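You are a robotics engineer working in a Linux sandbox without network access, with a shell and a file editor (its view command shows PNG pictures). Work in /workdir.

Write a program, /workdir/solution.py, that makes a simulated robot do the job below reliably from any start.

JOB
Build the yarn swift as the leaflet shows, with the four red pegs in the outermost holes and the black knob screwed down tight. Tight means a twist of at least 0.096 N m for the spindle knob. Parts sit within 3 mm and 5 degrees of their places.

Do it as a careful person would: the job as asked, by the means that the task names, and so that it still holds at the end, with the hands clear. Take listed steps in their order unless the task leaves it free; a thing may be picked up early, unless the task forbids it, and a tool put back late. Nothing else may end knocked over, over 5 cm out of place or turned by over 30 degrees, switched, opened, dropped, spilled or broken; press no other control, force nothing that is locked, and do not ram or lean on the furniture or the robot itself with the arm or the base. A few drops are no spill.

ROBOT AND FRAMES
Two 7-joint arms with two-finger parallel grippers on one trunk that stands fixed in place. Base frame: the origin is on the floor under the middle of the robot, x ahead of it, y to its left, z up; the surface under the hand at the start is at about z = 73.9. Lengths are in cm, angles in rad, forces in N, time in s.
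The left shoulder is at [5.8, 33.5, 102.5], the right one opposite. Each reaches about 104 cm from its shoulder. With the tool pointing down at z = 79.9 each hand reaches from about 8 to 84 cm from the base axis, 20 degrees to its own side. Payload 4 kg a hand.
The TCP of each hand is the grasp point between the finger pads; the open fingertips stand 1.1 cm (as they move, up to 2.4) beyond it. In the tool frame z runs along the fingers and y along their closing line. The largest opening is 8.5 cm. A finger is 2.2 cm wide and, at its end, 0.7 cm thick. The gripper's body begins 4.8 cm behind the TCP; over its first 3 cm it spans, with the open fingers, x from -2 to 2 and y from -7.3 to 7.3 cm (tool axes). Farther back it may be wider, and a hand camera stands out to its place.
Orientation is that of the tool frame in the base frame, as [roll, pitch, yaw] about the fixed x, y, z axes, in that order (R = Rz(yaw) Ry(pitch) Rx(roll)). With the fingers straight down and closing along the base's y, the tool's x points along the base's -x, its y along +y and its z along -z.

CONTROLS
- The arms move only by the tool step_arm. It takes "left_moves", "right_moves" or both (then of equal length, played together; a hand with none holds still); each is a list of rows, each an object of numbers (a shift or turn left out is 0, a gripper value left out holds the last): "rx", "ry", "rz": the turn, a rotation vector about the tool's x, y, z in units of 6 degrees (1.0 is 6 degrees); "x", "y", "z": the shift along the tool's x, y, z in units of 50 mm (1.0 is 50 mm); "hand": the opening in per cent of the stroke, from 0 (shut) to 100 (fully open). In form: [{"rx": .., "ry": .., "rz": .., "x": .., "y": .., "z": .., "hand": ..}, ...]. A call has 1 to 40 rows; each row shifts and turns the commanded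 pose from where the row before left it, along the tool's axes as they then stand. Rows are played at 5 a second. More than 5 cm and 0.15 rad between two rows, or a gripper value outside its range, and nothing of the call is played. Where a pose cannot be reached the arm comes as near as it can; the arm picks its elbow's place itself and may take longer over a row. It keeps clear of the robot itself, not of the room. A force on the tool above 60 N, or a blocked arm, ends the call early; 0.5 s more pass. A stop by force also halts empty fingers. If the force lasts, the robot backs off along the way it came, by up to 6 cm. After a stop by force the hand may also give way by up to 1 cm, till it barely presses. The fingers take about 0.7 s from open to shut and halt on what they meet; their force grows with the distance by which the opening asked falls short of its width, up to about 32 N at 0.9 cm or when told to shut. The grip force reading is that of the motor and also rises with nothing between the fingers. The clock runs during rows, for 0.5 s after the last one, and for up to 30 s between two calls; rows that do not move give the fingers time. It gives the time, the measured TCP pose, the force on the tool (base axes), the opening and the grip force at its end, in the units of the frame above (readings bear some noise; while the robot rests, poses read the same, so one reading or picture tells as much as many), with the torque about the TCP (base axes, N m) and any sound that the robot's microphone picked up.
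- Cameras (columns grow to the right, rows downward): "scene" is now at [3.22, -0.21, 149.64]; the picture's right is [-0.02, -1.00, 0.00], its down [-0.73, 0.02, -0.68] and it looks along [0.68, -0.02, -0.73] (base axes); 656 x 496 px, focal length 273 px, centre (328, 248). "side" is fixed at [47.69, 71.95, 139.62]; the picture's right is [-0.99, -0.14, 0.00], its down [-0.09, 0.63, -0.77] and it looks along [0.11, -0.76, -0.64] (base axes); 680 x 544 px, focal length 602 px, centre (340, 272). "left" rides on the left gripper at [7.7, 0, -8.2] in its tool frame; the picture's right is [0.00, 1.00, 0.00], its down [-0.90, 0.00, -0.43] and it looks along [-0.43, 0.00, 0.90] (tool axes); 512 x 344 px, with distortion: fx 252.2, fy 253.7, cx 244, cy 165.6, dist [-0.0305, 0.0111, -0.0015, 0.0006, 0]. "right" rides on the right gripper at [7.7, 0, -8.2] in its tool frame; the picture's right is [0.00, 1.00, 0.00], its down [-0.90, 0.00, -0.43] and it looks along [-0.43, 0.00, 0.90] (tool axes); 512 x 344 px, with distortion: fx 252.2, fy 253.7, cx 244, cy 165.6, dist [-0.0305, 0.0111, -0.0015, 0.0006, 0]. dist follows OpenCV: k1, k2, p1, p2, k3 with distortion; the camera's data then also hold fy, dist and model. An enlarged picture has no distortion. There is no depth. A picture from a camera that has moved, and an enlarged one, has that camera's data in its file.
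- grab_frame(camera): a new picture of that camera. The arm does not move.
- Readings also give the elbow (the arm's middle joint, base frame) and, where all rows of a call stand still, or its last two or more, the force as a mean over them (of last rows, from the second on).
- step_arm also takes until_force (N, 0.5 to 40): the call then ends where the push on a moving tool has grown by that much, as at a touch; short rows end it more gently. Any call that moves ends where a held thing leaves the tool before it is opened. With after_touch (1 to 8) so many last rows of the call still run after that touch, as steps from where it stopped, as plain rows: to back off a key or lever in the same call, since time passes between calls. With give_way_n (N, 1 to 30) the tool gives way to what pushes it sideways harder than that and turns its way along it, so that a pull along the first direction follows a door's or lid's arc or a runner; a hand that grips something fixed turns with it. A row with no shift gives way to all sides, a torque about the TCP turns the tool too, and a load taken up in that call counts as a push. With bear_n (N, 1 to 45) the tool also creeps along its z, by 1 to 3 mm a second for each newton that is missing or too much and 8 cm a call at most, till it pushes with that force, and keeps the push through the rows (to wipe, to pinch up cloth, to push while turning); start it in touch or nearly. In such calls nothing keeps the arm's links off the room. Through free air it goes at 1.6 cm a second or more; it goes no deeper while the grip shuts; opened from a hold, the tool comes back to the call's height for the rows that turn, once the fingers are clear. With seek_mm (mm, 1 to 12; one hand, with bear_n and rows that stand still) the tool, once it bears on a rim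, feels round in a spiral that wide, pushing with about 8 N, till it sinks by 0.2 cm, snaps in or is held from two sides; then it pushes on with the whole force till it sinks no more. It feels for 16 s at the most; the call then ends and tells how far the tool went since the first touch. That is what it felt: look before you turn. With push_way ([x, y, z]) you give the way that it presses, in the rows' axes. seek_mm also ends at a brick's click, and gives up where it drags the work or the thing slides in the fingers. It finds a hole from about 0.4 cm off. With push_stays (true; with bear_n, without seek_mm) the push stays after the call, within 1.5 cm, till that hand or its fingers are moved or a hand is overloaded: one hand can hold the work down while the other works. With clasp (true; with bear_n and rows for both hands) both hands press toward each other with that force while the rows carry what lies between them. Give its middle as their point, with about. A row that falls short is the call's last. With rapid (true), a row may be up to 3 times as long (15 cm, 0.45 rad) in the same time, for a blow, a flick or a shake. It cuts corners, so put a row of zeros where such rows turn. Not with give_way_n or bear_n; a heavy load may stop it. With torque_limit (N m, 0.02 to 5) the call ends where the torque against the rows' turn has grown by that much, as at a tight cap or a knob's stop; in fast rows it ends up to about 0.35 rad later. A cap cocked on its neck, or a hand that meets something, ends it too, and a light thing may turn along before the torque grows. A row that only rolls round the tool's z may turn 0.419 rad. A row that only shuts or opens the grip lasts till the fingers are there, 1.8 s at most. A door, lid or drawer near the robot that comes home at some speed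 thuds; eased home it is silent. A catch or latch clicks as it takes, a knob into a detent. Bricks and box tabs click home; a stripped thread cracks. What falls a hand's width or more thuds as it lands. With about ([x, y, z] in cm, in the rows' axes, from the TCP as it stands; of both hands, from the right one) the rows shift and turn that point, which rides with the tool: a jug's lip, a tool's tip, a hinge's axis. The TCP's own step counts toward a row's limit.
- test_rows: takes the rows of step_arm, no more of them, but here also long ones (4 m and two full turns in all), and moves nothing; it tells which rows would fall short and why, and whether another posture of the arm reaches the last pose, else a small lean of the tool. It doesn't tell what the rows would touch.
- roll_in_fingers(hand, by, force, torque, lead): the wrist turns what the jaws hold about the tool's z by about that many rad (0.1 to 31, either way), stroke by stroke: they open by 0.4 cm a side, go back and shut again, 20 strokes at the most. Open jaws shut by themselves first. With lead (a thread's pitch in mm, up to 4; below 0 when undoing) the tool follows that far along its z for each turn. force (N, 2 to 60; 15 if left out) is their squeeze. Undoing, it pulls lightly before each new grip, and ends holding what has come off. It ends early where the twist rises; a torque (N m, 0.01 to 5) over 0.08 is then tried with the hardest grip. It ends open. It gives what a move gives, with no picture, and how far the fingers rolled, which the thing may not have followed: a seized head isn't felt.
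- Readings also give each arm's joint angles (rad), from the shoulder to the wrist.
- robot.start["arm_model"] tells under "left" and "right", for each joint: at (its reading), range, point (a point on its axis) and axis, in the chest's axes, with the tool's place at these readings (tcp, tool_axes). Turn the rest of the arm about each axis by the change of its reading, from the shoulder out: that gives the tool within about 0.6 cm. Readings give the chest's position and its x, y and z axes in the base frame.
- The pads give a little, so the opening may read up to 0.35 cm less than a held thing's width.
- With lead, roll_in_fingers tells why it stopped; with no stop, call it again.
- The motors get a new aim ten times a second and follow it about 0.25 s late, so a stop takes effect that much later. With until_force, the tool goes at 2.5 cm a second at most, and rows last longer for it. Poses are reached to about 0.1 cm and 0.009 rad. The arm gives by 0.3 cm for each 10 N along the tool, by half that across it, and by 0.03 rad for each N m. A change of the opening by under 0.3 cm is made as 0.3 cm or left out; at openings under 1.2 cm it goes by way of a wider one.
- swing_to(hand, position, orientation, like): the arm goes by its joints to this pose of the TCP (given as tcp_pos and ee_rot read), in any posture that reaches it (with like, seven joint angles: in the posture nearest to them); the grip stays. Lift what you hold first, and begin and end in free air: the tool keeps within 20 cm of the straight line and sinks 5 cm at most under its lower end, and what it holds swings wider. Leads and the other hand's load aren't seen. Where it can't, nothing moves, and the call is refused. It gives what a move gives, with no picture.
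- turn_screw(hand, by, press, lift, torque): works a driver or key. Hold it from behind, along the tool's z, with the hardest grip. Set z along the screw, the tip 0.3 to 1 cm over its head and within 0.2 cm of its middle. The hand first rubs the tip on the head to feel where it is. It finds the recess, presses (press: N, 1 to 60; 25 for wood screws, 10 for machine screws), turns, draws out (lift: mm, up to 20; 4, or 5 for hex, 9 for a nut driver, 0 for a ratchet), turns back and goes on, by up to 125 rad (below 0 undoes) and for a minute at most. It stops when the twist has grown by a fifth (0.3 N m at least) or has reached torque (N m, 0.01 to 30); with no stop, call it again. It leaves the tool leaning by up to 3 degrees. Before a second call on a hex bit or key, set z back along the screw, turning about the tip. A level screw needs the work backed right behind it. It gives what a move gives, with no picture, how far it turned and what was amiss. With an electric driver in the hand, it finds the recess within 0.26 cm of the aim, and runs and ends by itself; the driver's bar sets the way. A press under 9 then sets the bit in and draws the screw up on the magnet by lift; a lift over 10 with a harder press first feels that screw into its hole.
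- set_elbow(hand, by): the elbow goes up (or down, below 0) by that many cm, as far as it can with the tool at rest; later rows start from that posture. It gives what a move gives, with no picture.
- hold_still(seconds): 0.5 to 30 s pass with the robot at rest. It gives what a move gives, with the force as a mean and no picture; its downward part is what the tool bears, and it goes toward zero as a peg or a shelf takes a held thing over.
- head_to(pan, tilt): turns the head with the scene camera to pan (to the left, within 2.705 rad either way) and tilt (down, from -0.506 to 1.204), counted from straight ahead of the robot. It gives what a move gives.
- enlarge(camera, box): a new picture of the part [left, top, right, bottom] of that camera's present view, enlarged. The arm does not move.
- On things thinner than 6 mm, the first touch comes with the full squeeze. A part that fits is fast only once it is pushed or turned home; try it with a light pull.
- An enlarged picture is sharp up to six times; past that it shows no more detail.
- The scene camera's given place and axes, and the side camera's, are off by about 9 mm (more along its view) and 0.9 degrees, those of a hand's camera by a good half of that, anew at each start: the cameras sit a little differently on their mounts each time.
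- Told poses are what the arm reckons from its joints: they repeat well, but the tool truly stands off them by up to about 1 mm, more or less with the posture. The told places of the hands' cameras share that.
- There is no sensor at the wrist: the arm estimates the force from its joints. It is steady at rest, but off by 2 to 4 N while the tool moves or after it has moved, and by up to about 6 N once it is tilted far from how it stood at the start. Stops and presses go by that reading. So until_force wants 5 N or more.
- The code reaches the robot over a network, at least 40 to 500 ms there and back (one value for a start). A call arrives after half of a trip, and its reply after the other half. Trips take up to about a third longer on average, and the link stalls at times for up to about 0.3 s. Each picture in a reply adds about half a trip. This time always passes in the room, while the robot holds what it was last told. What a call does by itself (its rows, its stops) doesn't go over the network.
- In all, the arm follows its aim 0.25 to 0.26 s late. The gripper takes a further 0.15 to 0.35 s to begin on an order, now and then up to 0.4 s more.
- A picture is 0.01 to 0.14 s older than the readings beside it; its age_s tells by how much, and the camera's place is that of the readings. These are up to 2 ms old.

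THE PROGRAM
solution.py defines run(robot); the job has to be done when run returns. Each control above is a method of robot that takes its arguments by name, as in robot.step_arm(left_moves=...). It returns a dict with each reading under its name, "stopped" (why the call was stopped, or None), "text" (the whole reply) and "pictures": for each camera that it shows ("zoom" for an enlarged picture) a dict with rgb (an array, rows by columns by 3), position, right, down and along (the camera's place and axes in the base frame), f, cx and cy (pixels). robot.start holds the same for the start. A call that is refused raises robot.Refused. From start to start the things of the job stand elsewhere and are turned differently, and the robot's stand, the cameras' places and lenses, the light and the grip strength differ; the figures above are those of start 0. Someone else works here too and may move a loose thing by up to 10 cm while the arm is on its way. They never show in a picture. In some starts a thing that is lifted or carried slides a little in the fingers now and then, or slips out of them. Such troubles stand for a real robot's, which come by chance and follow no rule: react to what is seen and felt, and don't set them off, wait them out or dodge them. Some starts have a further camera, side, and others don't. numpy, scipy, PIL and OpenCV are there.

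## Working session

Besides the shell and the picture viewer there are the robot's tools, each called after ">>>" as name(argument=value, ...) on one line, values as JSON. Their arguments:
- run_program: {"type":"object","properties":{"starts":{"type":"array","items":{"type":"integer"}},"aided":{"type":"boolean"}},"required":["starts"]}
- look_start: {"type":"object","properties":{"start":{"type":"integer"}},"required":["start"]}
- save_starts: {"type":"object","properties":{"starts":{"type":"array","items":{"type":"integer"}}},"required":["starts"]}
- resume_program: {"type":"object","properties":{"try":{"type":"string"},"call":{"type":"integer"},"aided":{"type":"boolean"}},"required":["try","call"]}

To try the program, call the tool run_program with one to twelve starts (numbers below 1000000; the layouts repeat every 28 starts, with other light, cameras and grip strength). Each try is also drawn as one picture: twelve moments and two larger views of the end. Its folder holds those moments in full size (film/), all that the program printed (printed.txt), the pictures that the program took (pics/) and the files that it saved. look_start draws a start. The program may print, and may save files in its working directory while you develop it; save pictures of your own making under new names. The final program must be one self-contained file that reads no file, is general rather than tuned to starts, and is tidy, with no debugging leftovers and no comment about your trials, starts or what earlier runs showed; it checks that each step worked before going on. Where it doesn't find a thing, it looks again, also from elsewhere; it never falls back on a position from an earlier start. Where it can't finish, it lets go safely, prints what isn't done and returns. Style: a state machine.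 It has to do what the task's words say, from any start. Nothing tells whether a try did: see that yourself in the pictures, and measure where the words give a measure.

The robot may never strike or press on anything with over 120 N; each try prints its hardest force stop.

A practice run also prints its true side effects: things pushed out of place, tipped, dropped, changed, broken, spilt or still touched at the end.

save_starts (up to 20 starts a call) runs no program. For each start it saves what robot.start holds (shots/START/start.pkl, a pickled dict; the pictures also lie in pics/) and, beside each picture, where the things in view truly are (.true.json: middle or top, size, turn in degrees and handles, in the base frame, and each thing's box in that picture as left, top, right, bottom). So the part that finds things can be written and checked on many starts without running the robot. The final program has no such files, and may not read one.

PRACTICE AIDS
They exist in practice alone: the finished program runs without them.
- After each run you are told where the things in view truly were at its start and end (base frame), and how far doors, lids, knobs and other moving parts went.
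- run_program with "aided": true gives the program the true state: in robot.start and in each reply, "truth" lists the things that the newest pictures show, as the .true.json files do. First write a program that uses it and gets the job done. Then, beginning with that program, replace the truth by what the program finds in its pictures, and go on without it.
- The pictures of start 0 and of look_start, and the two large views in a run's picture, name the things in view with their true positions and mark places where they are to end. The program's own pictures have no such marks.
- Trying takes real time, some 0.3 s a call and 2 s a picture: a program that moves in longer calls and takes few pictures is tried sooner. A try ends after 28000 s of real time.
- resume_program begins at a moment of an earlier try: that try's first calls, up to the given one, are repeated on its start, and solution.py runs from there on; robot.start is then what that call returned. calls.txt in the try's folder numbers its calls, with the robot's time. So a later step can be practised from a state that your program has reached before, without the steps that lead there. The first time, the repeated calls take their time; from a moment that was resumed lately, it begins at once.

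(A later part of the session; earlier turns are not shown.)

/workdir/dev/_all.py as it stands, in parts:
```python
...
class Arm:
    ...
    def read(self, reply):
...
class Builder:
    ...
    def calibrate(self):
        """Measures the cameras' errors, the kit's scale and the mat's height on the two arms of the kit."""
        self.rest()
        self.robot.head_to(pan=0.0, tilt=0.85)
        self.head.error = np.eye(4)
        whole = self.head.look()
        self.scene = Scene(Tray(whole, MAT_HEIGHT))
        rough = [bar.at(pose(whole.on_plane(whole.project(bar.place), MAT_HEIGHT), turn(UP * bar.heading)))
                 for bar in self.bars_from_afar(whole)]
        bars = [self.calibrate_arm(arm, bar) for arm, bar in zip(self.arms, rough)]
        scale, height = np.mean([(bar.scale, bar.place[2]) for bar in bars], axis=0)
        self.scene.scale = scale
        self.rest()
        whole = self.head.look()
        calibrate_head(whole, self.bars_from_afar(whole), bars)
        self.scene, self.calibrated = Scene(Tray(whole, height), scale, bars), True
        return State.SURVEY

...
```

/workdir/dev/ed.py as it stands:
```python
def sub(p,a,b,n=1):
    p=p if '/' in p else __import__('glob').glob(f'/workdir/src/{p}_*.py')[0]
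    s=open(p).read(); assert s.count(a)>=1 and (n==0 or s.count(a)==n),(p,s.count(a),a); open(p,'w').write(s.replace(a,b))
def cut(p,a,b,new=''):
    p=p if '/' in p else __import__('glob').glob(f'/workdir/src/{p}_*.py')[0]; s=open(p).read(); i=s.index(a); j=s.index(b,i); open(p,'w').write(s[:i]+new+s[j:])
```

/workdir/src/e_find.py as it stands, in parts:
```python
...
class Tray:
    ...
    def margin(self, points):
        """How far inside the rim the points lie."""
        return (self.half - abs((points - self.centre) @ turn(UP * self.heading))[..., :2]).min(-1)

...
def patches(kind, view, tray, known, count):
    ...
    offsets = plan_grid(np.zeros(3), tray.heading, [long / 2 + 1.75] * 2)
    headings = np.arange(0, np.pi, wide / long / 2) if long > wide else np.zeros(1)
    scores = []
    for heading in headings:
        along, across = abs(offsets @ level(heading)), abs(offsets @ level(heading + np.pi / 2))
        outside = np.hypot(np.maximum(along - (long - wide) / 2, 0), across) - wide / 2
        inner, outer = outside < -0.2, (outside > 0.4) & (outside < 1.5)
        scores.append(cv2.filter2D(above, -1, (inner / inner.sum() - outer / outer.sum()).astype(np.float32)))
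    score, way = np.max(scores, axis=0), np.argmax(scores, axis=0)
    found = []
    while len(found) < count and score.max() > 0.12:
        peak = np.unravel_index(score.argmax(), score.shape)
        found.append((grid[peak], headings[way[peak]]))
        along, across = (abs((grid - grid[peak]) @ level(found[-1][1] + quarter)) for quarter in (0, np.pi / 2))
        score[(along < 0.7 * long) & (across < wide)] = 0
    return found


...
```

```bash
cd /workdir && python3 - <<'E'
exec(open('/workdir/dev/ed.py').read())
sub('e','''    score, way = np.max(scores, axis=0), np.argmax(scores, axis=0)
''','''    score, way = np.max(scores, axis=0) / (1 - np.minimum(tray.margin(grid), 0) / 30), np.argmax(scores, axis=0)
''')
sub('k','self.robot.head_to(pan=0.0, tilt=0.85)','self.robot.head_to(pan=(0.0, 0.15, -0.15)[self.setbacks % 3], tilt=(0.85, 0.65)[self.setbacks % 2])')
E
grep -n "THROWN" -B14 runs/035_start19/trace.txt | head -40; echo; grep -n "force\|THROWN" runs/035_start18/trace.txt | cut -c1-220 | head; echo;  for r in 033_start7 033_start8 035_start11; do grep -n "pale is not seen" -B8 runs/$r/trace.txt | head -10 | cut -c1-200; echo; done
```

```text
203-   [511] #203 way [ 0.02 -0.   -0.34] tcpz 86.32 pressed 0.02 tip [0.6 0.1] q[0.98 0.87]
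204-[511] t=740.7 INSERT peg 2 left
205-   [514] #205 way [ 0.04  0.02 -0.2 ] tcpz 86.14 pressed 0.01 tip [0.6 0.1] q[0.95 0.84]
206-   [517] #207 way [ 0.05  0.   -0.1 ] tcpz 86.09 pressed 0.02 tip [0.7 0.1] q[0.98 0.91]
207-   [520] #209 way [0.04 0.01 0.  ] tcpz 85.99 pressed 0.02 tip [0.6 0.1] q[0.97 0.9 ]
208-   [523] #211 way [0.05 0.02 0.11] tcpz 85.86 pressed 0.01 tip [0.6 0.1] q[0.99 0.9 ]
209-   [526] #213 way [0.04 0.   0.21] tcpz 85.76 pressed 0.01 tip [0.6 0.1] q[0.99 0.9 ]
210-   [529] #215 way [ 0.03 -0.01  0.31] tcpz 85.67 pressed 0.01 tip [0.6 0.1] q[0.99 0.91]
211-   [532] #217 way [0.01 0.   0.51] tcpz 85.48 pressed 0.02 tip [-0.1 -0.2] q[0.98 0.94]
212-   [535] #219 way [0.03 0.02 0.75] tcpz 85.24 pressed 0.01 tip [-0.1 -0.2] q[0.99 0.93]
213-   [538] #221 way [0.01 0.02 0.94] tcpz 85.04 pressed 0.02 tip [-0.1 -0.2] q[0.99 0.95]
214-   [541] #223 way [0.   0.02 1.08] tcpz 84.90 pressed 0.02 tip [-0.1 -0.2] q[0.98 0.94]
215-   [544] #225 way [-0.    0.01  1.18] tcpz 84.80 pressed 0.02 tip [-0.1 -0.2] q[0.98 0.96]
216-   [547] #227 way [0.   0.02 1.23] tcpz 84.71 pressed 0.05 tip [-0.1 -0.2] q[0.98 0.97]
217:90 THROWN
--
239-[759] t=1158.7 INSERT peg 2 left
240-   [762] #249 way [ 0.02 -0.01 -0.35] tcpz 86.67 pressed 0.00 tip [-0.  -0.1] q[0.92 0.81]
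241-   [765] #251 way [ 0.02  0.02 -0.22] tcpz 86.56 pressed 0.00 tip [-0.1 -0.1] q[0.96 0.75]
242-   [768] #253 way [ 0.04  0.01 -0.11] tcpz 86.44 pressed 0.00 tip [-0.1 -0.1] q[0.96 0.77]
243-   [771] #255 way [ 0.04  0.   -0.02] tcpz 86.38 pressed 0.01 tip [-0.1 -0.1] q[0.96 0.78]
244-   [774] #257 way [0.03 0.02 0.12] tcpz 86.24 pressed 0.00 tip [-0.1 -0.1] q[0.97 0.79]
245-   [777] #259 way [0.03 0.01 0.22] tcpz 86.11 pressed 0.00 tip [-0.1 -0.1] q[0.97 0.79]
246-   [780] #261 way [ 0.04 -0.01  0.31] tcpz 86.02 pressed 0.01 tip [-0.1 -0.1] q[0.97 0.81]
247-   [783] #263 way [0.04 0.02 0.52] tcpz 85.85 pressed 0.01 tip [-0.1 -0.1] q[0.98 0.78]
248-   [786] #265 way [0.03 0.01 0.73] tcpz 85.64 pressed 0.01 tip [-0.1 -0.2] q[0.98 0.76]
249-   [789] #267 way [ 0.03 -0.    0.92] tcpz 85.44 pressed 0.01 tip [-0.1 -0.1] q[0.98 0.84]
250-   [792] #269 way [ 0.03 -0.01  1.14] tcpz 85.22 pressed 0.01 tip [-0.  -0.2] q[0.97 0.87]
251-   [795] #271 way [ 0.02 -0.01  1.23] tcpz 85.13 pressed 0.02 tip [-0.1 -0.1] q[0.97 0.9 ]
252-   [798] #273 way [0.03 0.02 1.24] tcpz 85.04 pressed 0.09 tip [-0.  -0.1] q[0.98 0.91]
253:0 THROWN
--
271-   [845] #290 way [-0.01 -0.   -0.36] tcpz 85.95 pressed 0.01 tip [ 0.4 -0.2] q[0.92 0.82]
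272-[845] t=1236.7 INSERT peg 2 left
273-   [848] #292 way [-0.02 -0.02 -0.3 ] tcpz 85.85 pressed 0.01 tip [ 0.4 -0.2] q[0.93 0.76]
274-   [851] #294 way [-0.01 -0.   -0.15] tcpz 85.76 pressed 0.01 tip [ 0.4 -0.1] q[0.94 0.81]
275-   [854] #296 way [-0.01 -0.   -0.05] tcpz 85.64 pressed 0.02 tip [ 0.4 -0.1] q[0.92 0.9 ]
276-   [857] #298 way [-0.01 -0.    0.05] tcpz 85.55 pressed 0.01 tip [ 0.4 -0.2] q[0.94 0.91]
277-   [860] #300 way [-0.02  0.    0.17] tcpz 85.43 pressed 0.01 tip [ 0.4 -0.2] q[0.94 0.91]
278-   [863] #302 way [-0.03 -0.    0.26] tcpz 85.34 pressed 0.01 tip [ 0.4 -0.1] q[0.91 0.91]

95:   [256] step_arm t=297.3 stopped in row 6 (left hand): the force on the tool changed by as much as was asked; the c [] [68.84, 14.25, 81.36] [-1.1, 1.0, -0.1] 3.05
177:   [752] step_arm t=1384.6 stopped in row 7 (left hand): the force on the tool passed its limit at 138 N (the reading ['heard: thud, thud'] [55.25, 27.98, 82.68] [-1.6, 1.0, -2.1] 2.33
178:140 THROWN

235-   [647] #255 sighting s dark q0.97 moved [ 0.12 -0.02  0.01] err [ 0.1  -0.02  0.07] tilt 0.1/0 dyaw -0.5
236-[649] t=1128.3 CHOOSE peg 2 left
237-[650] t=1128.3 FETCH peg 2 left
238-   grasp left [73.   25.   79.79] h27 l-22
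239-   [655] #258 sight l peg q0.91 moved [-0.17 -0.04  0.14] err [-0.02  0.02  0.01] tilt 0.0/0
240-[657] t=1145.1 LINE_UP peg 2 left
241-   placing [63.01 16.52 84.01] h36 l-22
242-   [667] #259 __init__ r pale q0.18 moved [-0.07  0.06  0.14] err [-0.09  0.15  0.21] tilt 0.4/0 dyaw -16.7
243:line_up: the pale is not seen clearly
--

186-[471] t=696.8 FETCH peg 2 left
187-   grasp left [59.07 24.83 79.78] h19 l-8
188-   [476] #190 sight l peg q0.89 moved [-0.24 -0.04  0.23] err [-0.01 -0.    0.04] tilt 0.0/0
189-   grasp left [58.77 24.8  80.  ] h9 l-15
190-   [481] #191 sight l peg q0.91 moved [-0.05  0.   -0.04] err [-0.06 -0.   -0.  ] tilt 0.0/0
191-[483] t=715.6 LINE_UP peg 2 left
192-   placing [49.96 11.9  83.93] h26 l-15
193-   [492] #192 __init__ r pale q0.52 moved [ 0.53 -0.2  -0.29] err [ 0.83 -0.17 -0.18] tilt 4.8/0 dyaw -7.8
194:line_up: the pale is not seen clearly

263-   [707] #300 way [-0.07  0.02 -1.67] tcpz 84.06 pressed 1.31 tip [2.2 2.3] q[0.77 0.83]
264-   [710] #303 way [-0.16 -0.08 -1.72] tcpz 84.12 pressed 1.31 tip [2.6 2.2] q[0.76 0.82]
265-   [713] #306 way [-0.07 -0.04 -1.67] tcpz 84.06 pressed 1.30 tip [2.6 2.2] q[0.8  0.82]
266-[713] t=1194.0 INSERT peg 2 left
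267-   [716] #309 way [-0.14 -0.09 -1.67] tcpz 84.03 pressed 1.33 tip [2.7 2.2] q[0.79 0.79]
268-[716] t=1196.7 LINE_UP peg 2 left
269-   placing [49.97 13.36 82.83] h34 l-8
270-   [723] #310 __init__ r pale q0.54 moved [-0.09  0.53 -0.24] err [-0.1   0.54 -0.22] tilt 2.2/0 dyaw 3.1
271:line_up: the pale is not seen clearly
--
```

```bash
cd /workdir && cat dev/tt.py | head -20; python3 dev/tt.py 035_start19 795 803 peg pale; echo; python3 dev/tt.py 035_start18 748 754 peg pale foot; sed -n 225,262p runs/033_start7/trace.txt | cut -c1-170
```

```text
"""tt.py RUN FROM TO [names]: tcp, force and truth per call"""
import sys,pickle,glob,numpy as np
L=[e for f in sorted(glob.glob(f'/workdir/runs/{sys.argv[1]}/log*.pkl')) for e in pickle.load(open(f,'rb'))]
names=sys.argv[4:] or ['peg','arm']
last=None
for i in range(int(sys.argv[2]),min(len(L),int(sys.argv[3])+1)):
    n,kw,q=L[i]
    side='left' if 'left_moves' in kw or 'left' in (kw.get('hand'),kw.get('camera')) else 'right'
    if n=='test_rows': continue
    print(i,n,side[0],q.get('time_s'),q.get(side+'_tcp_pos'),q.get(side+'_wrist_force'),q.get(side+'_width'),(q.get('stopped') or '')[:60],list(q.get('pictures',{})),[l for l in q['text'].split('\n') if 'heard' in l])
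    T=[(t['name'],t['centre'],t['yaw'],t['tilt']) for t in q.get('truth',[]) if any(k in t['name'] for k in names)]
    if T and T!=last:
        for t in T: print('       ',*t)
        last=T
795 enlarge r None None None None  ['zoom'] []
        pale swift arm [62.2, 21.2, 80.2] -61.0 0
        red swift peg [45.3, 40.3, 76.6] -76.0 83
        red swift peg [69.6, 46.3, 80.0] -81.0 0
        red swift peg [52.9, 38.5, 84.2] -79.0 2
        red swift peg [70.6, 40.5, 80.0] -81.0 0
796 step_arm l 1179.5 [52.74, 38.41, 85.05] [-0.4, -0.8, 1.7] 1.64  [] []
        pale swift arm [62.2, 21.2, 80.2] -61.0 0
        red swift peg [45.3, 40.3, 76.6] -76.0 83
        red swift peg [69.6, 46.3, 80.0] -81.0 0
        red swift peg [52.9, 38.5, 84.1] -79.0 2
        red swift peg [70.6, 40.5, 80.0] -81.0 0
797 enlarge l None None None None  ['zoom'] []
798 enlarge r None None None None  ['zoom'] []
799 step_arm l 1182.0 [52.75, 38.41, 85.05] [-0.5, -0.9, 1.6] 2.26  [] []
        pale swift arm [62.2, 21.2, 80.2] -69.0 0
        red swift peg [45.3, 40.3, 76.6] -76.0 83
        red swift peg [69.6, 46.3, 80.0] -81.0 0
        red swift peg [51.4, 37.5, 78.9] -26.0 135
        red swift peg [70.6, 40.5, 80.0] -81.0 0
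800 step_arm l 1185.6 [52.68, 38.33, 96.09] [1.0, -0.8, -1.0] 2.26  [] []
801 step_arm l 1186.9 [52.68, 38.33, 96.08] [1.0, -0.9, -0.8] 2.26  [] []
803 step_arm l 1189.7 [30.04, 55.09, 104.94] [0.6, -2.4, 0.5] 2.26  [] []

748 step_arm l 1376.1 [55.24, 28.02, 82.8] [-1.5, 0.9, 0.7] 2.28  [] []
        swift foot [70.7, 16.8, 77.3] -80.0 0
        pale swift arm [70.7, 16.8, 78.5] -36.0 0
        red swift peg [55.2, 28.0, 82.4] -137.0 0
        red swift peg [66.8, 51.2, 78.3] -78.0 0
        red swift peg [62.4, 44.4, 78.3] -78.0 0
        red swift peg [68.0, 45.6, 78.3] -78.0 0
749 step_arm l 1378.2 [55.21, 28.05, 82.82] [-1.7, 1.4, -0.7] 1.63  [] []
        swift foot [70.7, 16.8, 77.3] -80.0 0
        pale swift arm [70.7, 16.8, 78.5] -36.0 0
        red swift peg [55.2, 28.1, 82.4] -137.0 1
        red swift peg [66.8, 51.2, 78.3] -78.0 0
        red swift peg [62.4, 44.4, 78.3] -78.0 0
        red swift peg [68.0, 45.6, 78.3] -78.0 0
750 step_arm l 1380.6 [55.24, 28.04, 82.83] [-1.9, 2.2, -1.4] 2.33  [] []
        swift foot [70.7, 16.8, 77.3] -80.0 0
        pale swift arm [70.7, 16.8, 78.5] -36.0 0
        red swift peg [55.2, 28.0, 82.4] -137.0 0
        red swift peg [66.8, 51.2, 78.3] -78.0 0
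        red swift peg [62.4, 44.4, 78.3] -78.0 0
        red swift peg [68.0, 45.6, 78.3] -78.0 0
751 step_arm l 1382.5 [55.27, 28.02, 82.75] [-1.7, 2.1, 0.0] 1.63  [] []
        swift foot [70.7, 16.8, 77.3] -80.0 0
        pale swift arm [70.7, 16.8, 78.5] -36.0 0
        red swift peg [55.3, 28.0, 82.3] -137.0 1
        red swift peg [66.8, 51.2, 78.3] -78.0 0
        red swift peg [62.4, 44.4, 78.3] -78.0 0
        red swift peg [68.0, 45.6, 78.3] -78.0 0
752 step_arm l 1384.6 [55.25, 27.98, 82.68] [-1.6, 1.0, -2.1] 2.33 stopped in row 7 (left hand): the force on the tool passed i [] ['heard: thud, thud']
        swift foot [98.6, -16.9, 78.5] -112.0 164
        pale swift arm [98.3, -17.1, 77.3] -121.0 169
        red swift peg [60.3, 22.5, 74.7] -24.0 90
        red swift peg [66.8, 51.2, 78.3] -78.0 0
        red swift peg [62.4, 44.4, 78.3] -78.0 0
        red swift peg [68.0, 45.6, 78.3] -78.0 0
753 step_arm l 1388.3 [55.28, 28.09, 93.82] [-1.5, 2.5, -0.5] 2.59  [] []
        swift foot [106.6, -30.2, 78.4] -78.0 151
        pale swift arm [106.4, -29.6, 77.3] -90.0 156
        red swift peg [76.9, 13.2, 74.7] 146.0 90
        red swift peg [66.8, 51.2, 78.3] -78.0 0
        red swift peg [62.4, 44.4, 78.3] -78.0 0
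        red swift peg [68.0, 45.6, 78.3] -78.0 0
754 step_arm l 1389.7 [55.28, 28.09, 93.81] [-1.5, 2.5, -0.6] 2.59  [] []
   [627] #247 way [0.02 0.07 0.79] tcpz 84.40 pressed -0.01 tip [-0.1  0.2] q[0.96 0.93]
   [630] #249 follow r peg q0.74 moved [ 0.  0. -0.] err [-0.01 -0.02  0.01] tilt 0.8/1
   [630] #249 way [ 0.05 -0.04  0.92] tcpz 84.27 pressed -0.00 tip [0.8 0.2] q[0.96 0.74]
   [633] #251 follow r peg q0.00 moved [0. 0. 0.] err [-0.04 -0.03  0.08] tilt 0.1/2
   [633] #251 way [0.04 0.04 1.13] tcpz 84.04 pressed 0.02 tip [-0.1  0. ] q[0.97 0.  ]
   [636] #253 follow r peg q0.00 moved [0. 0. 0.] err [-0.03 -0.04  0.08] tilt 0.1/2
   [636] #253 way [0.07 0.02 1.16] tcpz 83.94 pressed 0.08 tip [-0.1  0.1] q[0.97 0.  ]
0 THROWN
[638] t=1115.4 SURVEY peg 2 left
   [646] #254 sighting s pale q0.92 moved [ 0.13 -0.04  0.02] err [ 0.12 -0.04  0.08] tilt 0.5/0 dyaw 0.1
   [647] #255 sighting s dark q0.97 moved [ 0.12 -0.02  0.01] err [ 0.1  -0.02  0.07] tilt 0.1/0 dyaw -0.5
[649] t=1128.3 CHOOSE peg 2 left
[650] t=1128.3 FETCH peg 2 left
   grasp left [73.   25.   79.79] h27 l-22
   [655] #258 sight l peg q0.91 moved [-0.17 -0.04  0.14] err [-0.02  0.02  0.01] tilt 0.0/0
[657] t=1145.1 LINE_UP peg 2 left
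   placing [63.01 16.52 84.01] h36 l-22
   [667] #259 __init__ r pale q0.18 moved [-0.07  0.06  0.14] err [-0.09  0.15  0.21] tilt 0.4/0 dyaw -16.7
line_up: the pale is not seen clearly
[667] t=1162.2 RECOVER peg 2 left
[671] t=1172.3 SET_DOWN peg 2 left spot [55.94 14.51 75.15] axis [0. 0. 1.]
   placing [55.85 14.49 79.87] h31 l-22
   [676] #260 measure_load l peg q0.80 moved [-0.13 -0.01  0.02] err [ 0.07 -0.01  0.01] tilt 6.9/7
   placing [56.1  14.54 79.85] h31 l-15
   [682] step_arm t=1187.2  ['heard: thud'] [56.02, 14.6, 88.43] [-0.3, -0.6, -0.6] 2.72
   [684] #261 sight l peg q0.33 moved [-1.24 -1.01 -1.32] err [-3.    5.04 -3.11] tilt 0.0/89
   [685] #264 candidates l peg q1.00 moved [-0.62 -0.33 -0.09] err [ 0.07 -0.01 -0.02] tilt 87.7/90
[685] t=1187.2 SURVEY peg 2 left spot [55.94 14.51 75.15] axis [0. 0. 1.]
   [690] #265 sighting s pale q0.16 moved [-0.02  0.2   0.02] err [-0.93 -0.71  0.08] tilt 0.1/0 dyaw -33.9
   [691] #266 sighting s pale q0.33 moved [0.21 0.31 0.24] err [-0.7 -0.6  0.3] tilt 0.2/0 dyaw 3.1
   [692] #267 sighting s pale q0.82 moved [ 0.96 -1.43  0.02] err [ 0.12 -0.01  0.08] tilt 0.5/0 dyaw 0.1
   [693] #268 sighting s pale q0.12 moved [0.12 0.01 0.  ] err [-0.8  -0.9   0.06] tilt 0.6/0 dyaw 40.7
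   [694] #269 sighting s pale q0.33 moved [ 3.05 -0.57  0.05] err [-16.35 -53.5    0.11] tilt 0.1/0 dyaw 40.9
   [695] #270 sighting s pale q0.13 moved [0.27 0.04 0.27] err [-0.64 -0.87  0.34] tilt 0.7/0 dyaw -42.8
   [696] #271 sighting s pale q0.38 moved [-0.11 -0.08  0.07] err [-34.37 -32.19   0.13] tilt 0.1/0 dyaw -48.5
   [697] #272 sighting s dark q0.94 moved [ 0.02  0.02 -0.07] err [ 0.15  0.   -0.01] tilt 0.0/0 dyaw 0.1
[699] t=1195.0 CHOOSE peg 2 left spot [55.94 14.51 75.15] axis [0. 0. 1.]
[700] t=1195.0 FETCH peg 2 left
```

```bash
cd /workdir && sed -n 218,240p runs/035_start19/trace.txt | cut -c1-170; echo; sed -n 198,226p runs/033_start7/trace.txt | cut -c1-170; cat dev/dk.py; cat dev/sl.py
```

```text
[707] t=1105.8 SURVEY peg 2 left
   [715] #228 sighting s pale q1.00 moved [ 0.06 -0.01  0.14] err [-0.09 -0.08  0.02] tilt 0.1/0 dyaw -0.5
   [716] #229 sighting s dark q0.99 moved [ 0.09 -0.01  0.02] err [-0.05  0.02  0.  ] tilt 0.2/0 dyaw 0.3
[719] t=1116.7 CHOOSE peg 2 left
[720] t=1116.7 FETCH peg 2 left
   grasp left [64.91 39.44 80.18] h14 l-15
   [725] #233 sight l peg q0.90 moved [-0.35  0.07  0.07] err [-0.16 -0.06 -0.2 ] tilt 0.0/0
   grasp left [64.56 39.51 80.25] h14 l-15
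   [730] #234 sight l peg q0.91 moved [-0.02 -0.03  0.01] err [-0.18 -0.09 -0.19] tilt 0.0/0
[732] t=1133.6 LINE_UP peg 2 left
   placing [52.62 38.32 84.64] h14 l-15
   [741] #235 __init__ r pale q0.98 moved [ 0.26 -0.05  0.02] err [ 0.11 -0.12 -0.09] tilt 0.1/0 dyaw -0.5
   watcher 38 cm, -0 deg
   [743] #236 measure_load l peg q0.84 moved [ 0.02  0.01 -0.34] err [-0.16 -0.06 -0.18] tilt 0.7/1
   [744] #237 measure l pale q0.99 moved [-0.16  0.11 -0.03] err [-0.05 -0.   -0.12] tilt 0.1/0 dyaw -0.3
   [747] #239 way [-0.03 -0.02 -1.05] tcpz 87.41 pressed -0.00 tip [-0.1 -0.1] q[0.97 0.95]
   [750] #241 way [-0.   -0.03 -0.5 ] tcpz 86.76 pressed 0.00 tip [-0.1 -0.1] q[0.95 0.78]
   [753] #243 way [-0.01 -0.03 -0.49] tcpz 86.76 pressed 0.00 tip [-0.1 -0.1] q[0.96 0.81]
   [756] #245 follow r peg q0.74 moved [0.07 0.02 0.01] err [-0.07 -0.05 -0.03] tilt 1.2/2
   [756] #245 way [ 0.03  0.04 -0.51] tcpz 86.76 pressed 0.00 tip [0.1 0.3] q[0.95 0.74]
   [759] #247 way [ 0.02 -0.02 -0.51] tcpz 86.75 pressed -0.00 tip [-0.  -0.1] q[0.94 0.78]
[759] t=1158.7 INSERT peg 2 left
   [762] #249 way [ 0.02 -0.01 -0.35] tcpz 86.67 pressed 0.00 tip [-0.  -0.1] q[0.92 0.81]

   [562] #212 sighting s pale q0.23 moved [-0.17  0.05 -0.1 ] err [-0.29  0.15 -0.04] tilt 0.8/0 dyaw 23.1
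   [563] #213 sighting s pale q0.99 moved [ 0.15 -0.08  0.02] err [0.03 0.02 0.08] tilt 0.2/0 dyaw 0.2
   [564] #214 sighting s dark q0.93 moved [ 0.12 -0.05  0.02] err [0.   0.04 0.08] tilt 0.1/0 dyaw -0.4
[567] t=1030.9 CHOOSE peg 2 left
[568] t=1030.9 FETCH peg 2 left
   grasp left [68.38 31.56 79.8 ] h12 l-15
   [574] #218 sight l peg q0.89 moved [-0.16 -0.03  0.19] err [ 0.03 -0.05  0.06] tilt 0.0/0
[576] t=1051.2 LINE_UP peg 2 left
   placing [65.34 16.61 84.03] h26 l-15
   [585] #219 __init__ r pale q0.97 moved [ 0.15 -0.1   0.01] err [ 0.03 -0.    0.07] tilt 0.2/0 dyaw 0.3
   watcher 38 cm, 0 deg
   [587] #220 measure_load l peg q0.79 moved [-0.02 -0.    0.02] err [ 0.06 -0.02  0.04] tilt 0.1/0
   [588] #221 measure l pale q1.00 moved [-0.07 -0.01 -0.08] err [-0.04 -0.01 -0.01] tilt 0.2/0 dyaw 0.1
   [591] #223 way [ 0.04 -0.   -1.15] tcpz 86.35 pressed 0.00 tip [ 0.2 -0.1] q[0.96 0.93]
   [594] #225 way [-0.07 -0.03 -0.38] tcpz 85.57 pressed 0.01 tip [-0.7 -0.5] q[0.96 0.93]
   [597] #227 way [-0.04 -0.05 -0.36] tcpz 85.56 pressed 0.01 tip [0.1 0.1] q[0.96 0.93]
   [600] #229 way [-0.01 -0.02 -0.35] tcpz 85.56 pressed 0.01 tip [0.7 0.6] q[0.94 0.92]
[600] t=1079.8 INSERT peg 2 left
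   [603] #231 way [-0.01 -0.   -0.26] tcpz 85.43 pressed 0.01 tip [0.6 0.6] q[0.97 0.86]
   [606] #233 follow r peg q0.74 moved [ 0.01  0.   -0.01] err [0.02 0.05 0.08] tilt 1.0/1
   [606] #233 way [-0.01 -0.01 -0.17] tcpz 85.35 pressed 0.01 tip [0.8 0.6] q[0.95 0.74]
   [609] #235 way [-0.01 -0.02 -0.06] tcpz 85.24 pressed 0.01 tip [0.8 0.6] q[0.94 0.9 ]
   [612] #237 way [-0.01 -0.02  0.04] tcpz 85.16 pressed 0.01 tip [0.7 0.6] q[0.94 0.97]
   [615] #239 way [-0.01 -0.02  0.15] tcpz 85.04 pressed 0.01 tip [0.8 0.6] q[0.96 0.98]
   [618] #241 way [-0.01 -0.02  0.25] tcpz 84.91 pressed 0.01 tip [0.7 0.6] q[0.96 0.97]
   [621] #243 way [-0.   -0.02  0.36] tcpz 84.83 pressed 0.01 tip [1.  0.6] q[0.95 0.98]
   [624] #245 way [0.04 0.04 0.6 ] tcpz 84.60 pressed -0.01 tip [0.6 0.1] q[0.97 0.97]
   [627] #247 way [0.02 0.07 0.79] tcpz 84.40 pressed -0.01 tip [-0.1  0.2] q[0.96 0.93]
   [630] #249 follow r peg q0.74 moved [ 0.  0. -0.] err [-0.01 -0.02  0.01] tilt 0.8/1
"""dk.py RUNS: state before/after every peg release"""
import sys,pickle,glob,numpy as np,re
for d in [d for a in sys.argv[1:] for d in sorted(glob.glob(f'/workdir/runs/{a}'))]:
    L=[]
    for f in sorted(glob.glob(d+'/log*.pkl')):
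        for name,kw,q in pickle.load(open(f,'rb')):
            q.pop('pictures',None); L.append((name,kw,q))
    tr=open(d+'/trace.txt').read().split('\n'); ent=0; way=''
    for i,l in enumerate(tr):
        if 'FETCH peg' in l: ent=0
        if 'LINE_UP peg' in l: ent+=1
        if ' way [' in l: way=l
        if 'VERIFY peg' in l and 'SEAT' in [x for x in tr[:i] if x.startswith('[')][-1]:
            n=int(re.match(r' *\[(\d+)\]',way)[1])
            a=max(k for k in range(n) if L[k][0]=='step_arm'); b=min(k for k in range(n,len(L)) if L[k][0]=='step_arm' and 'hand' in list(L[k][1].values())[0][0])
            side='left' if 'left_moves' in L[b][1] else 'right'; tcp=np.array(L[b][2][side+'_tcp_pos'])
            def st(k):
                T=L[k][2]['truth']; p=min((t for t in T if 'swift peg' in t['name']),key=lambda t:np.linalg.norm(tcp-t['centre']))
                return p['centre'][2],p['tilt'],p['yaw'],[t['tilt'] for t in T if 'swift arm' in t['name']]
            A,B=st(a),st(b)
            print(d.split('/')[-1][:3]+d.split('start')[-1].rjust(3),l.split('VERIFY')[1][:6],'ent',ent,f"lean {np.degrees(L[b][2][side+'_ee_rot'][1]):3.0f} dz {B[0]-A[0]:+.1f} tilt {A[1]}>{B[1]} dyaw {B[2]-A[2]:+3.0f} bars {A[3]}>{B[3]}",re.search(r'pressed.*?\]',way)[0])
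"""sl.py RUNS: how pegs sat in the fingers from the grip to the first measure"""
import sys,pickle,glob,numpy as np,re
from scipy.spatial.transform import Rotation as Ro
np.set_printoptions(precision=1,suppress=True,linewidth=250)
for d in [d for a in sys.argv[1:] for d in sorted(glob.glob(f'/workdir/runs/{a}'))]:
    L=[]
    for f in sorted(glob.glob(d+'/log*.pkl')):
        for name,kw,q in pickle.load(open(f,'rb')):
            q.pop('pictures',None); L.append((name,kw,q))
    pickle.dump(L,open(d+'/lite.pkl','wb'))
    F=pickle.load(open(d+'/fits.pkl','rb')); done=set()
    for i,f in enumerate(F):
        if f['who']=='measure_load' and f['part'][0]=='peg':
            n=f['n']; side=f['views'][0][2]
            g=max(k for k in range(n) if L[k][0]=='step_arm' and L[k][1].get(side+'_moves',[{}])[0].get('hand')==0)
            if g in done: continue
            done.add(g); S=[]
            for k in range(g,n):
                if L[k][0]!='step_arm': continue
                q=L[k][2]; tcp=np.array(q[side+'_tcp_pos']); A=Ro.from_euler('xyz',q[side+'_ee_rot']).as_matrix()
                p=min((t for t in q['truth'] if 'swift peg' in t['name']),key=lambda t:np.linalg.norm(tcp-t['centre']))
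                S.append(((p['centre']-tcp)@A,p['tilt'],np.degrees(q[side+'_ee_rot'][1])))
            if S[0][1]>20: continue
            a0,a1=f['part'][1][:3,2]@A,f['res'][1][:3,2]@A
            print(d.split('/')[-1][:3]+d.split('start')[-1].rjust(3),f'#{i}','rel',S[-1][0]-S[0][0],'tilts',[s[1] for s in S],f'dlean {S[-1][2]-S[0][2]:.1f} est fa {np.degrees(np.arcsin(a1[0])-np.arcsin(a0[0])):.1f} q{f["q"]:.2f}')
```

```bash
cd /workdir && python3 dev/f.py 035_start19 236 239 245 && python3 dev/sl.py '035_*' '033_*' 2>&1 | cut -c1-130
```

```text
035 10 #163 rel [-0.  -0.1 -0. ] tilts [0, 0, 0, 0, 0, 0] dlean 0.0 est fa -0.3 q0.84
035 11 #151 rel [-0.  0. -0.] tilts [0, 1, 1, 0, 0, 0, 0] dlean 0.1 est fa -0.5 q0.77
035 11 #221 rel [-0.   0.  -0.1] tilts [0, 0, 0, 0, 0] dlean 0.0 est fa 0.0 q0.85
035 11 #326 rel [-0.  0. -0.] tilts [0, 0, 0, 0, 0, 0, 0, 1] dlean 0.2 est fa 0.3 q0.82
035 11 #335 rel [-0.1  0.   0. ] tilts [0, 1, 0, 0, 0, 0, 0, 0] dlean -0.1 est fa -0.0 q0.80
035 11 #344 rel [ 0.  -0.1  0. ] tilts [0, 0, 0, 0, 0, 0, 0, 0] dlean 0.0 est fa -0.1 q0.79
035 11 #353 rel [ 0.   0.1 -0.1] tilts [0, 0, 1, 1, 1, 1, 1, 0] dlean -0.1 est fa -0.5 q0.81
035 11 #362 rel [-0.1 -0.  -0. ] tilts [0, 0, 0, 0, 0, 0, 0] dlean -0.2 est fa -0.1 q0.80
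035 15 #149 rel [0.1 0.1 0.1] tilts [0, 0, 0, 0, 0] dlean 0.2 est fa -0.1 q0.89
035 15 #193 rel [-0.1 -0.   0. ] tilts [0, 0, 0, 0, 0, 0] dlean -0.1 est fa -0.2 q0.87
035 18 #162 rel [0.1 0.  0. ] tilts [0, 0, 0, 0, 0, 0] dlean 0.1 est fa -0.1 q0.85
035 19 #192 rel [-0.  -0.1  0.2] tilts [0, 0, 0, 0, 0] dlean 0.0 est fa -0.6 q0.94
035 19 #236 rel [-0.  -0.   0.4] tilts [0, 0, 0, 0, 1, 1] dlean 0.2 est fa 0.5 q0.84
035 19 #281 rel [ 0.   0.1 -0. ] tilts [0, 0, 0, 0, 0, 0] dlean 0.1 est fa 0.0 q0.78
035  2 #162 rel [ 0.   0.1 -0. ] tilts [0, 0, 0, 0, 0, 0] dlean 0.0 est fa -0.1 q0.86
035  2 #208 rel [0.1 0.  0. ] tilts [0, 0, 0, 0, 0, 0, 0, 0] dlean -0.1 est fa -0.2 q0.90
035 28 #163 rel [ 0.  -0.  -0.1] tilts [0, 0, 0, 0, 0, 0] dlean 0.2 est fa -0.6 q0.82
035 28 #202 rel [-0.  -0.1 -0.1] tilts [0, 0, 0, 0, 0] dlean 0.1 est fa -0.5 q0.87
035 40 #198 rel [-0.   0.1 -0. ] tilts [0, 0, 0, 0, 0, 0, 0] dlean 0.0 est fa 0.0 q0.91
035 40 #242 rel [ 0.1 -0.   0. ] tilts [0, 0, 0, 0, 0, 0] dlean 0.2 est fa 0.0 q0.96
035 40 #300 rel [0.  0.  0.1] tilts [0, 0, 0, 1, 0, 0] dlean -0.2 est fa 0.2 q0.92
035 47 #165 rel [0.  0.  0.1] tilts [0, 0, 0, 0, 0, 0, 0] dlean 0.0 est fa -0.4 q0.88
035  5 #162 rel [0.1 0.  0.1] tilts [0, 0, 0, 0, 0, 0, 0] dlean -0.2 est fa -0.2 q0.86
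035  5 #208 rel [-0.   0.   0.1] tilts [0, 0, 0, 0, 0, 0] dlean 0.0 est fa -0.2 q0.88
035  6 #145 rel [0. 0. 0.] tilts [0, 0, 0, 0, 0, 0] dlean 0.2 est fa -0.9 q0.72
035  6 #186 rel [ 0. -0. -0.] tilts [0, 0, 0, 0, 0, 0] dlean 0.1 est fa -0.8 q0.80
033  0 #162 rel [-0.1 -0.  -0. ] tilts [0, 0, 0, 0, 0, 0] dlean -0.1 est fa -0.2 q0.91
033  0 #209 rel [-0.1  0.   0. ] tilts [0, 0, 0, 0, 0, 0] dlean 0.0 est fa -0.3 q0.86
033  0 #249 rel [-0. -0.  0.] tilts [0, 0, 0, 0, 0, 0] dlean 0.1 est fa -0.5 q0.84
033  1 #160 rel [0. 0. 0.] tilts [0, 0, 0, 0, 0] dlean 0.3 est fa -0.1 q0.83
033  1 #202 rel [-0.1 -0.   0.1] tilts [0, 0, 0, 0, 0, 0, 0] dlean 0.1 est fa -0.1 q0.85
033  1 #257 rel [-0.  0.  0.] tilts [0, 0, 0, 0, 0, 0] dlean -0.2 est fa -0.0 q0.80
033 12 #204 rel [-0.1  0.   0. ] tilts [1, 1, 1, 0, 0, 0] dlean 0.0 est fa -0.4 q0.83
033 12 #248 rel [0.1 0.  0. ] tilts [0, 0, 0, 0, 0, 0] dlean 0.4 est fa -0.4 q0.85
033 13 #161 rel [ 0.1 -0.  -0. ] tilts [0, 0, 0, 0, 0, 0, 0] dlean -0.1 est fa 0.0 q0.80
033 13 #209 rel [ 0.   0.1 -0. ] tilts [0, 0, 0, 0, 0, 0, 0] dlean -0.1 est fa -0.4 q0.92
033 13 #254 rel [ 0.1 -0.  -0. ] tilts [0, 0, 0, 0, 0] dlean 0.2 est fa -0.1 q0.81
033 13 #300 rel [ 0. -0. -0.] tilts [0, 0, 0, 1, 1, 1] dlean 0.1 est fa -1.0 q0.84
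033 14 #150 rel [-0.   0.  -0.1] tilts [0, 0, 0, 0, 0, 0] dlean -0.1 est fa -0.4 q0.83
033 14 #193 rel [ 0.  0. -0.] tilts [0, 0, 0, 0, 0, 0] dlean -0.2 est fa -0.5 q0.85
033 14 #236 rel [-0.1 -0.   0.1] tilts [0, 0, 0, 0, 0] dlean 0.0 est fa -0.3 q0.68
033 14 #285 rel [-0.1 -0.  -0. ] tilts [0, 0, 0, 0, 0, 0] dlean 0.2 est fa -1.6 q0.90
033 16 #148 rel [ 0.  -0.1  0.1] tilts [0, 0, 0, 0, 0, 0] dlean 0.0 est fa -0.5 q0.85
033 16 #194 rel [ 0. -0.  0.] tilts [0, 0, 0, 0, 0, 0, 0] dlean 0.1 est fa -0.2 q0.84
033 16 #246 rel [-0.   0.   0.1] tilts [0, 0, 0, 0, 0] dlean 0.1 est fa -0.2 q0.90
033 17 #151 rel [ 0.1  0.  -0.1] tilts [0, 0, 0, 0, 0, 0] dlean 0.0 est fa -0.3 q0.89
033 17 #218 rel [ 0.1  0.  -0.1] tilts [0, 0, 0, 0, 0, 0] dlean 0.0 est fa -0.5 q0.87
033 17 #286 rel [-0.   0.1 -0.1] tilts [0, 0, 0, 0, 0, 0] dlean -0.1 est fa -0.3 q0.85
033  3 #150 rel [0. 0. 0.] tilts [0, 0, 0, 0, 0, 0] dlean 0.0 est fa -0.7 q0.87
033  3 #191 rel [0.1 0.  0. ] tilts [0, 0, 0, 0, 0, 0, 0] dlean 0.1 est fa -0.8 q0.82
033  3 #244 rel [0.1 0.1 0. ] tilts [0, 0, 0, 0, 0, 0] dlean 0.2 est fa -0.1 q0.94
033  4 #162 rel [-0.1 -0.  -0.1] tilts [0, 0, 0, 0, 0, 0] dlean 0.4 est fa -0.2 q0.84
033  4 #204 rel [ 0.   0.  -0.1] tilts [0, 0, 0, 0, 0, 0] dlean 0.0 est fa -0.4 q0.84
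033  7 #176 rel [ 0.1  0.  -0. ] tilts [0, 0, 0, 0, 0, 0, 0, 0] dlean -0.1 est fa -0.7 q0.82
033  7 #220 rel [-0. -0. -0.] tilts [0, 0, 0, 0, 0, 0] dlean 0.1 est fa -0.1 q0.79
033  7 #260 rel [-0.1  0.1 -0.1] tilts [0, 0, 0, 7, 7, 7, 7, 7, 7, 7, 7] dlean 0.1 est fa -7.0 q0.80
033  7 #277 rel [-0.   0.  -0.1] tilts [0, 0, 0, 0, 0, 0] dlean 0.2 est fa -0.6 q0.82
033  7 #301 rel [ 0. -0. -0.] tilts [0, 0, 0, 0, 0] dlean -0.1 est fa -0.4 q0.80
033  8 #149 rel [-0.  0.  0.] tilts [0, 0, 0, 0, 0, 0] dlean 0.2 est fa -0.2 q0.81
033  8 #193 rel [-0.  0.  0.] tilts [0, 0, 0, 0, 0, 0, 0, 0, 0, 1] dlean -0.1 est fa 0.2 q0.75
033  9 #162 rel [-0.1 -0.1  0.1] tilts [0, 0, 0, 0, 0, 0] dlean 0.0 est fa -0.7 q0.80
033  9 #232 rel [-0. -0.  0.] tilts [0, 0, 0, 0, 0, 0, 0] dlean -0.1 est fa -0.6 q0.79
```

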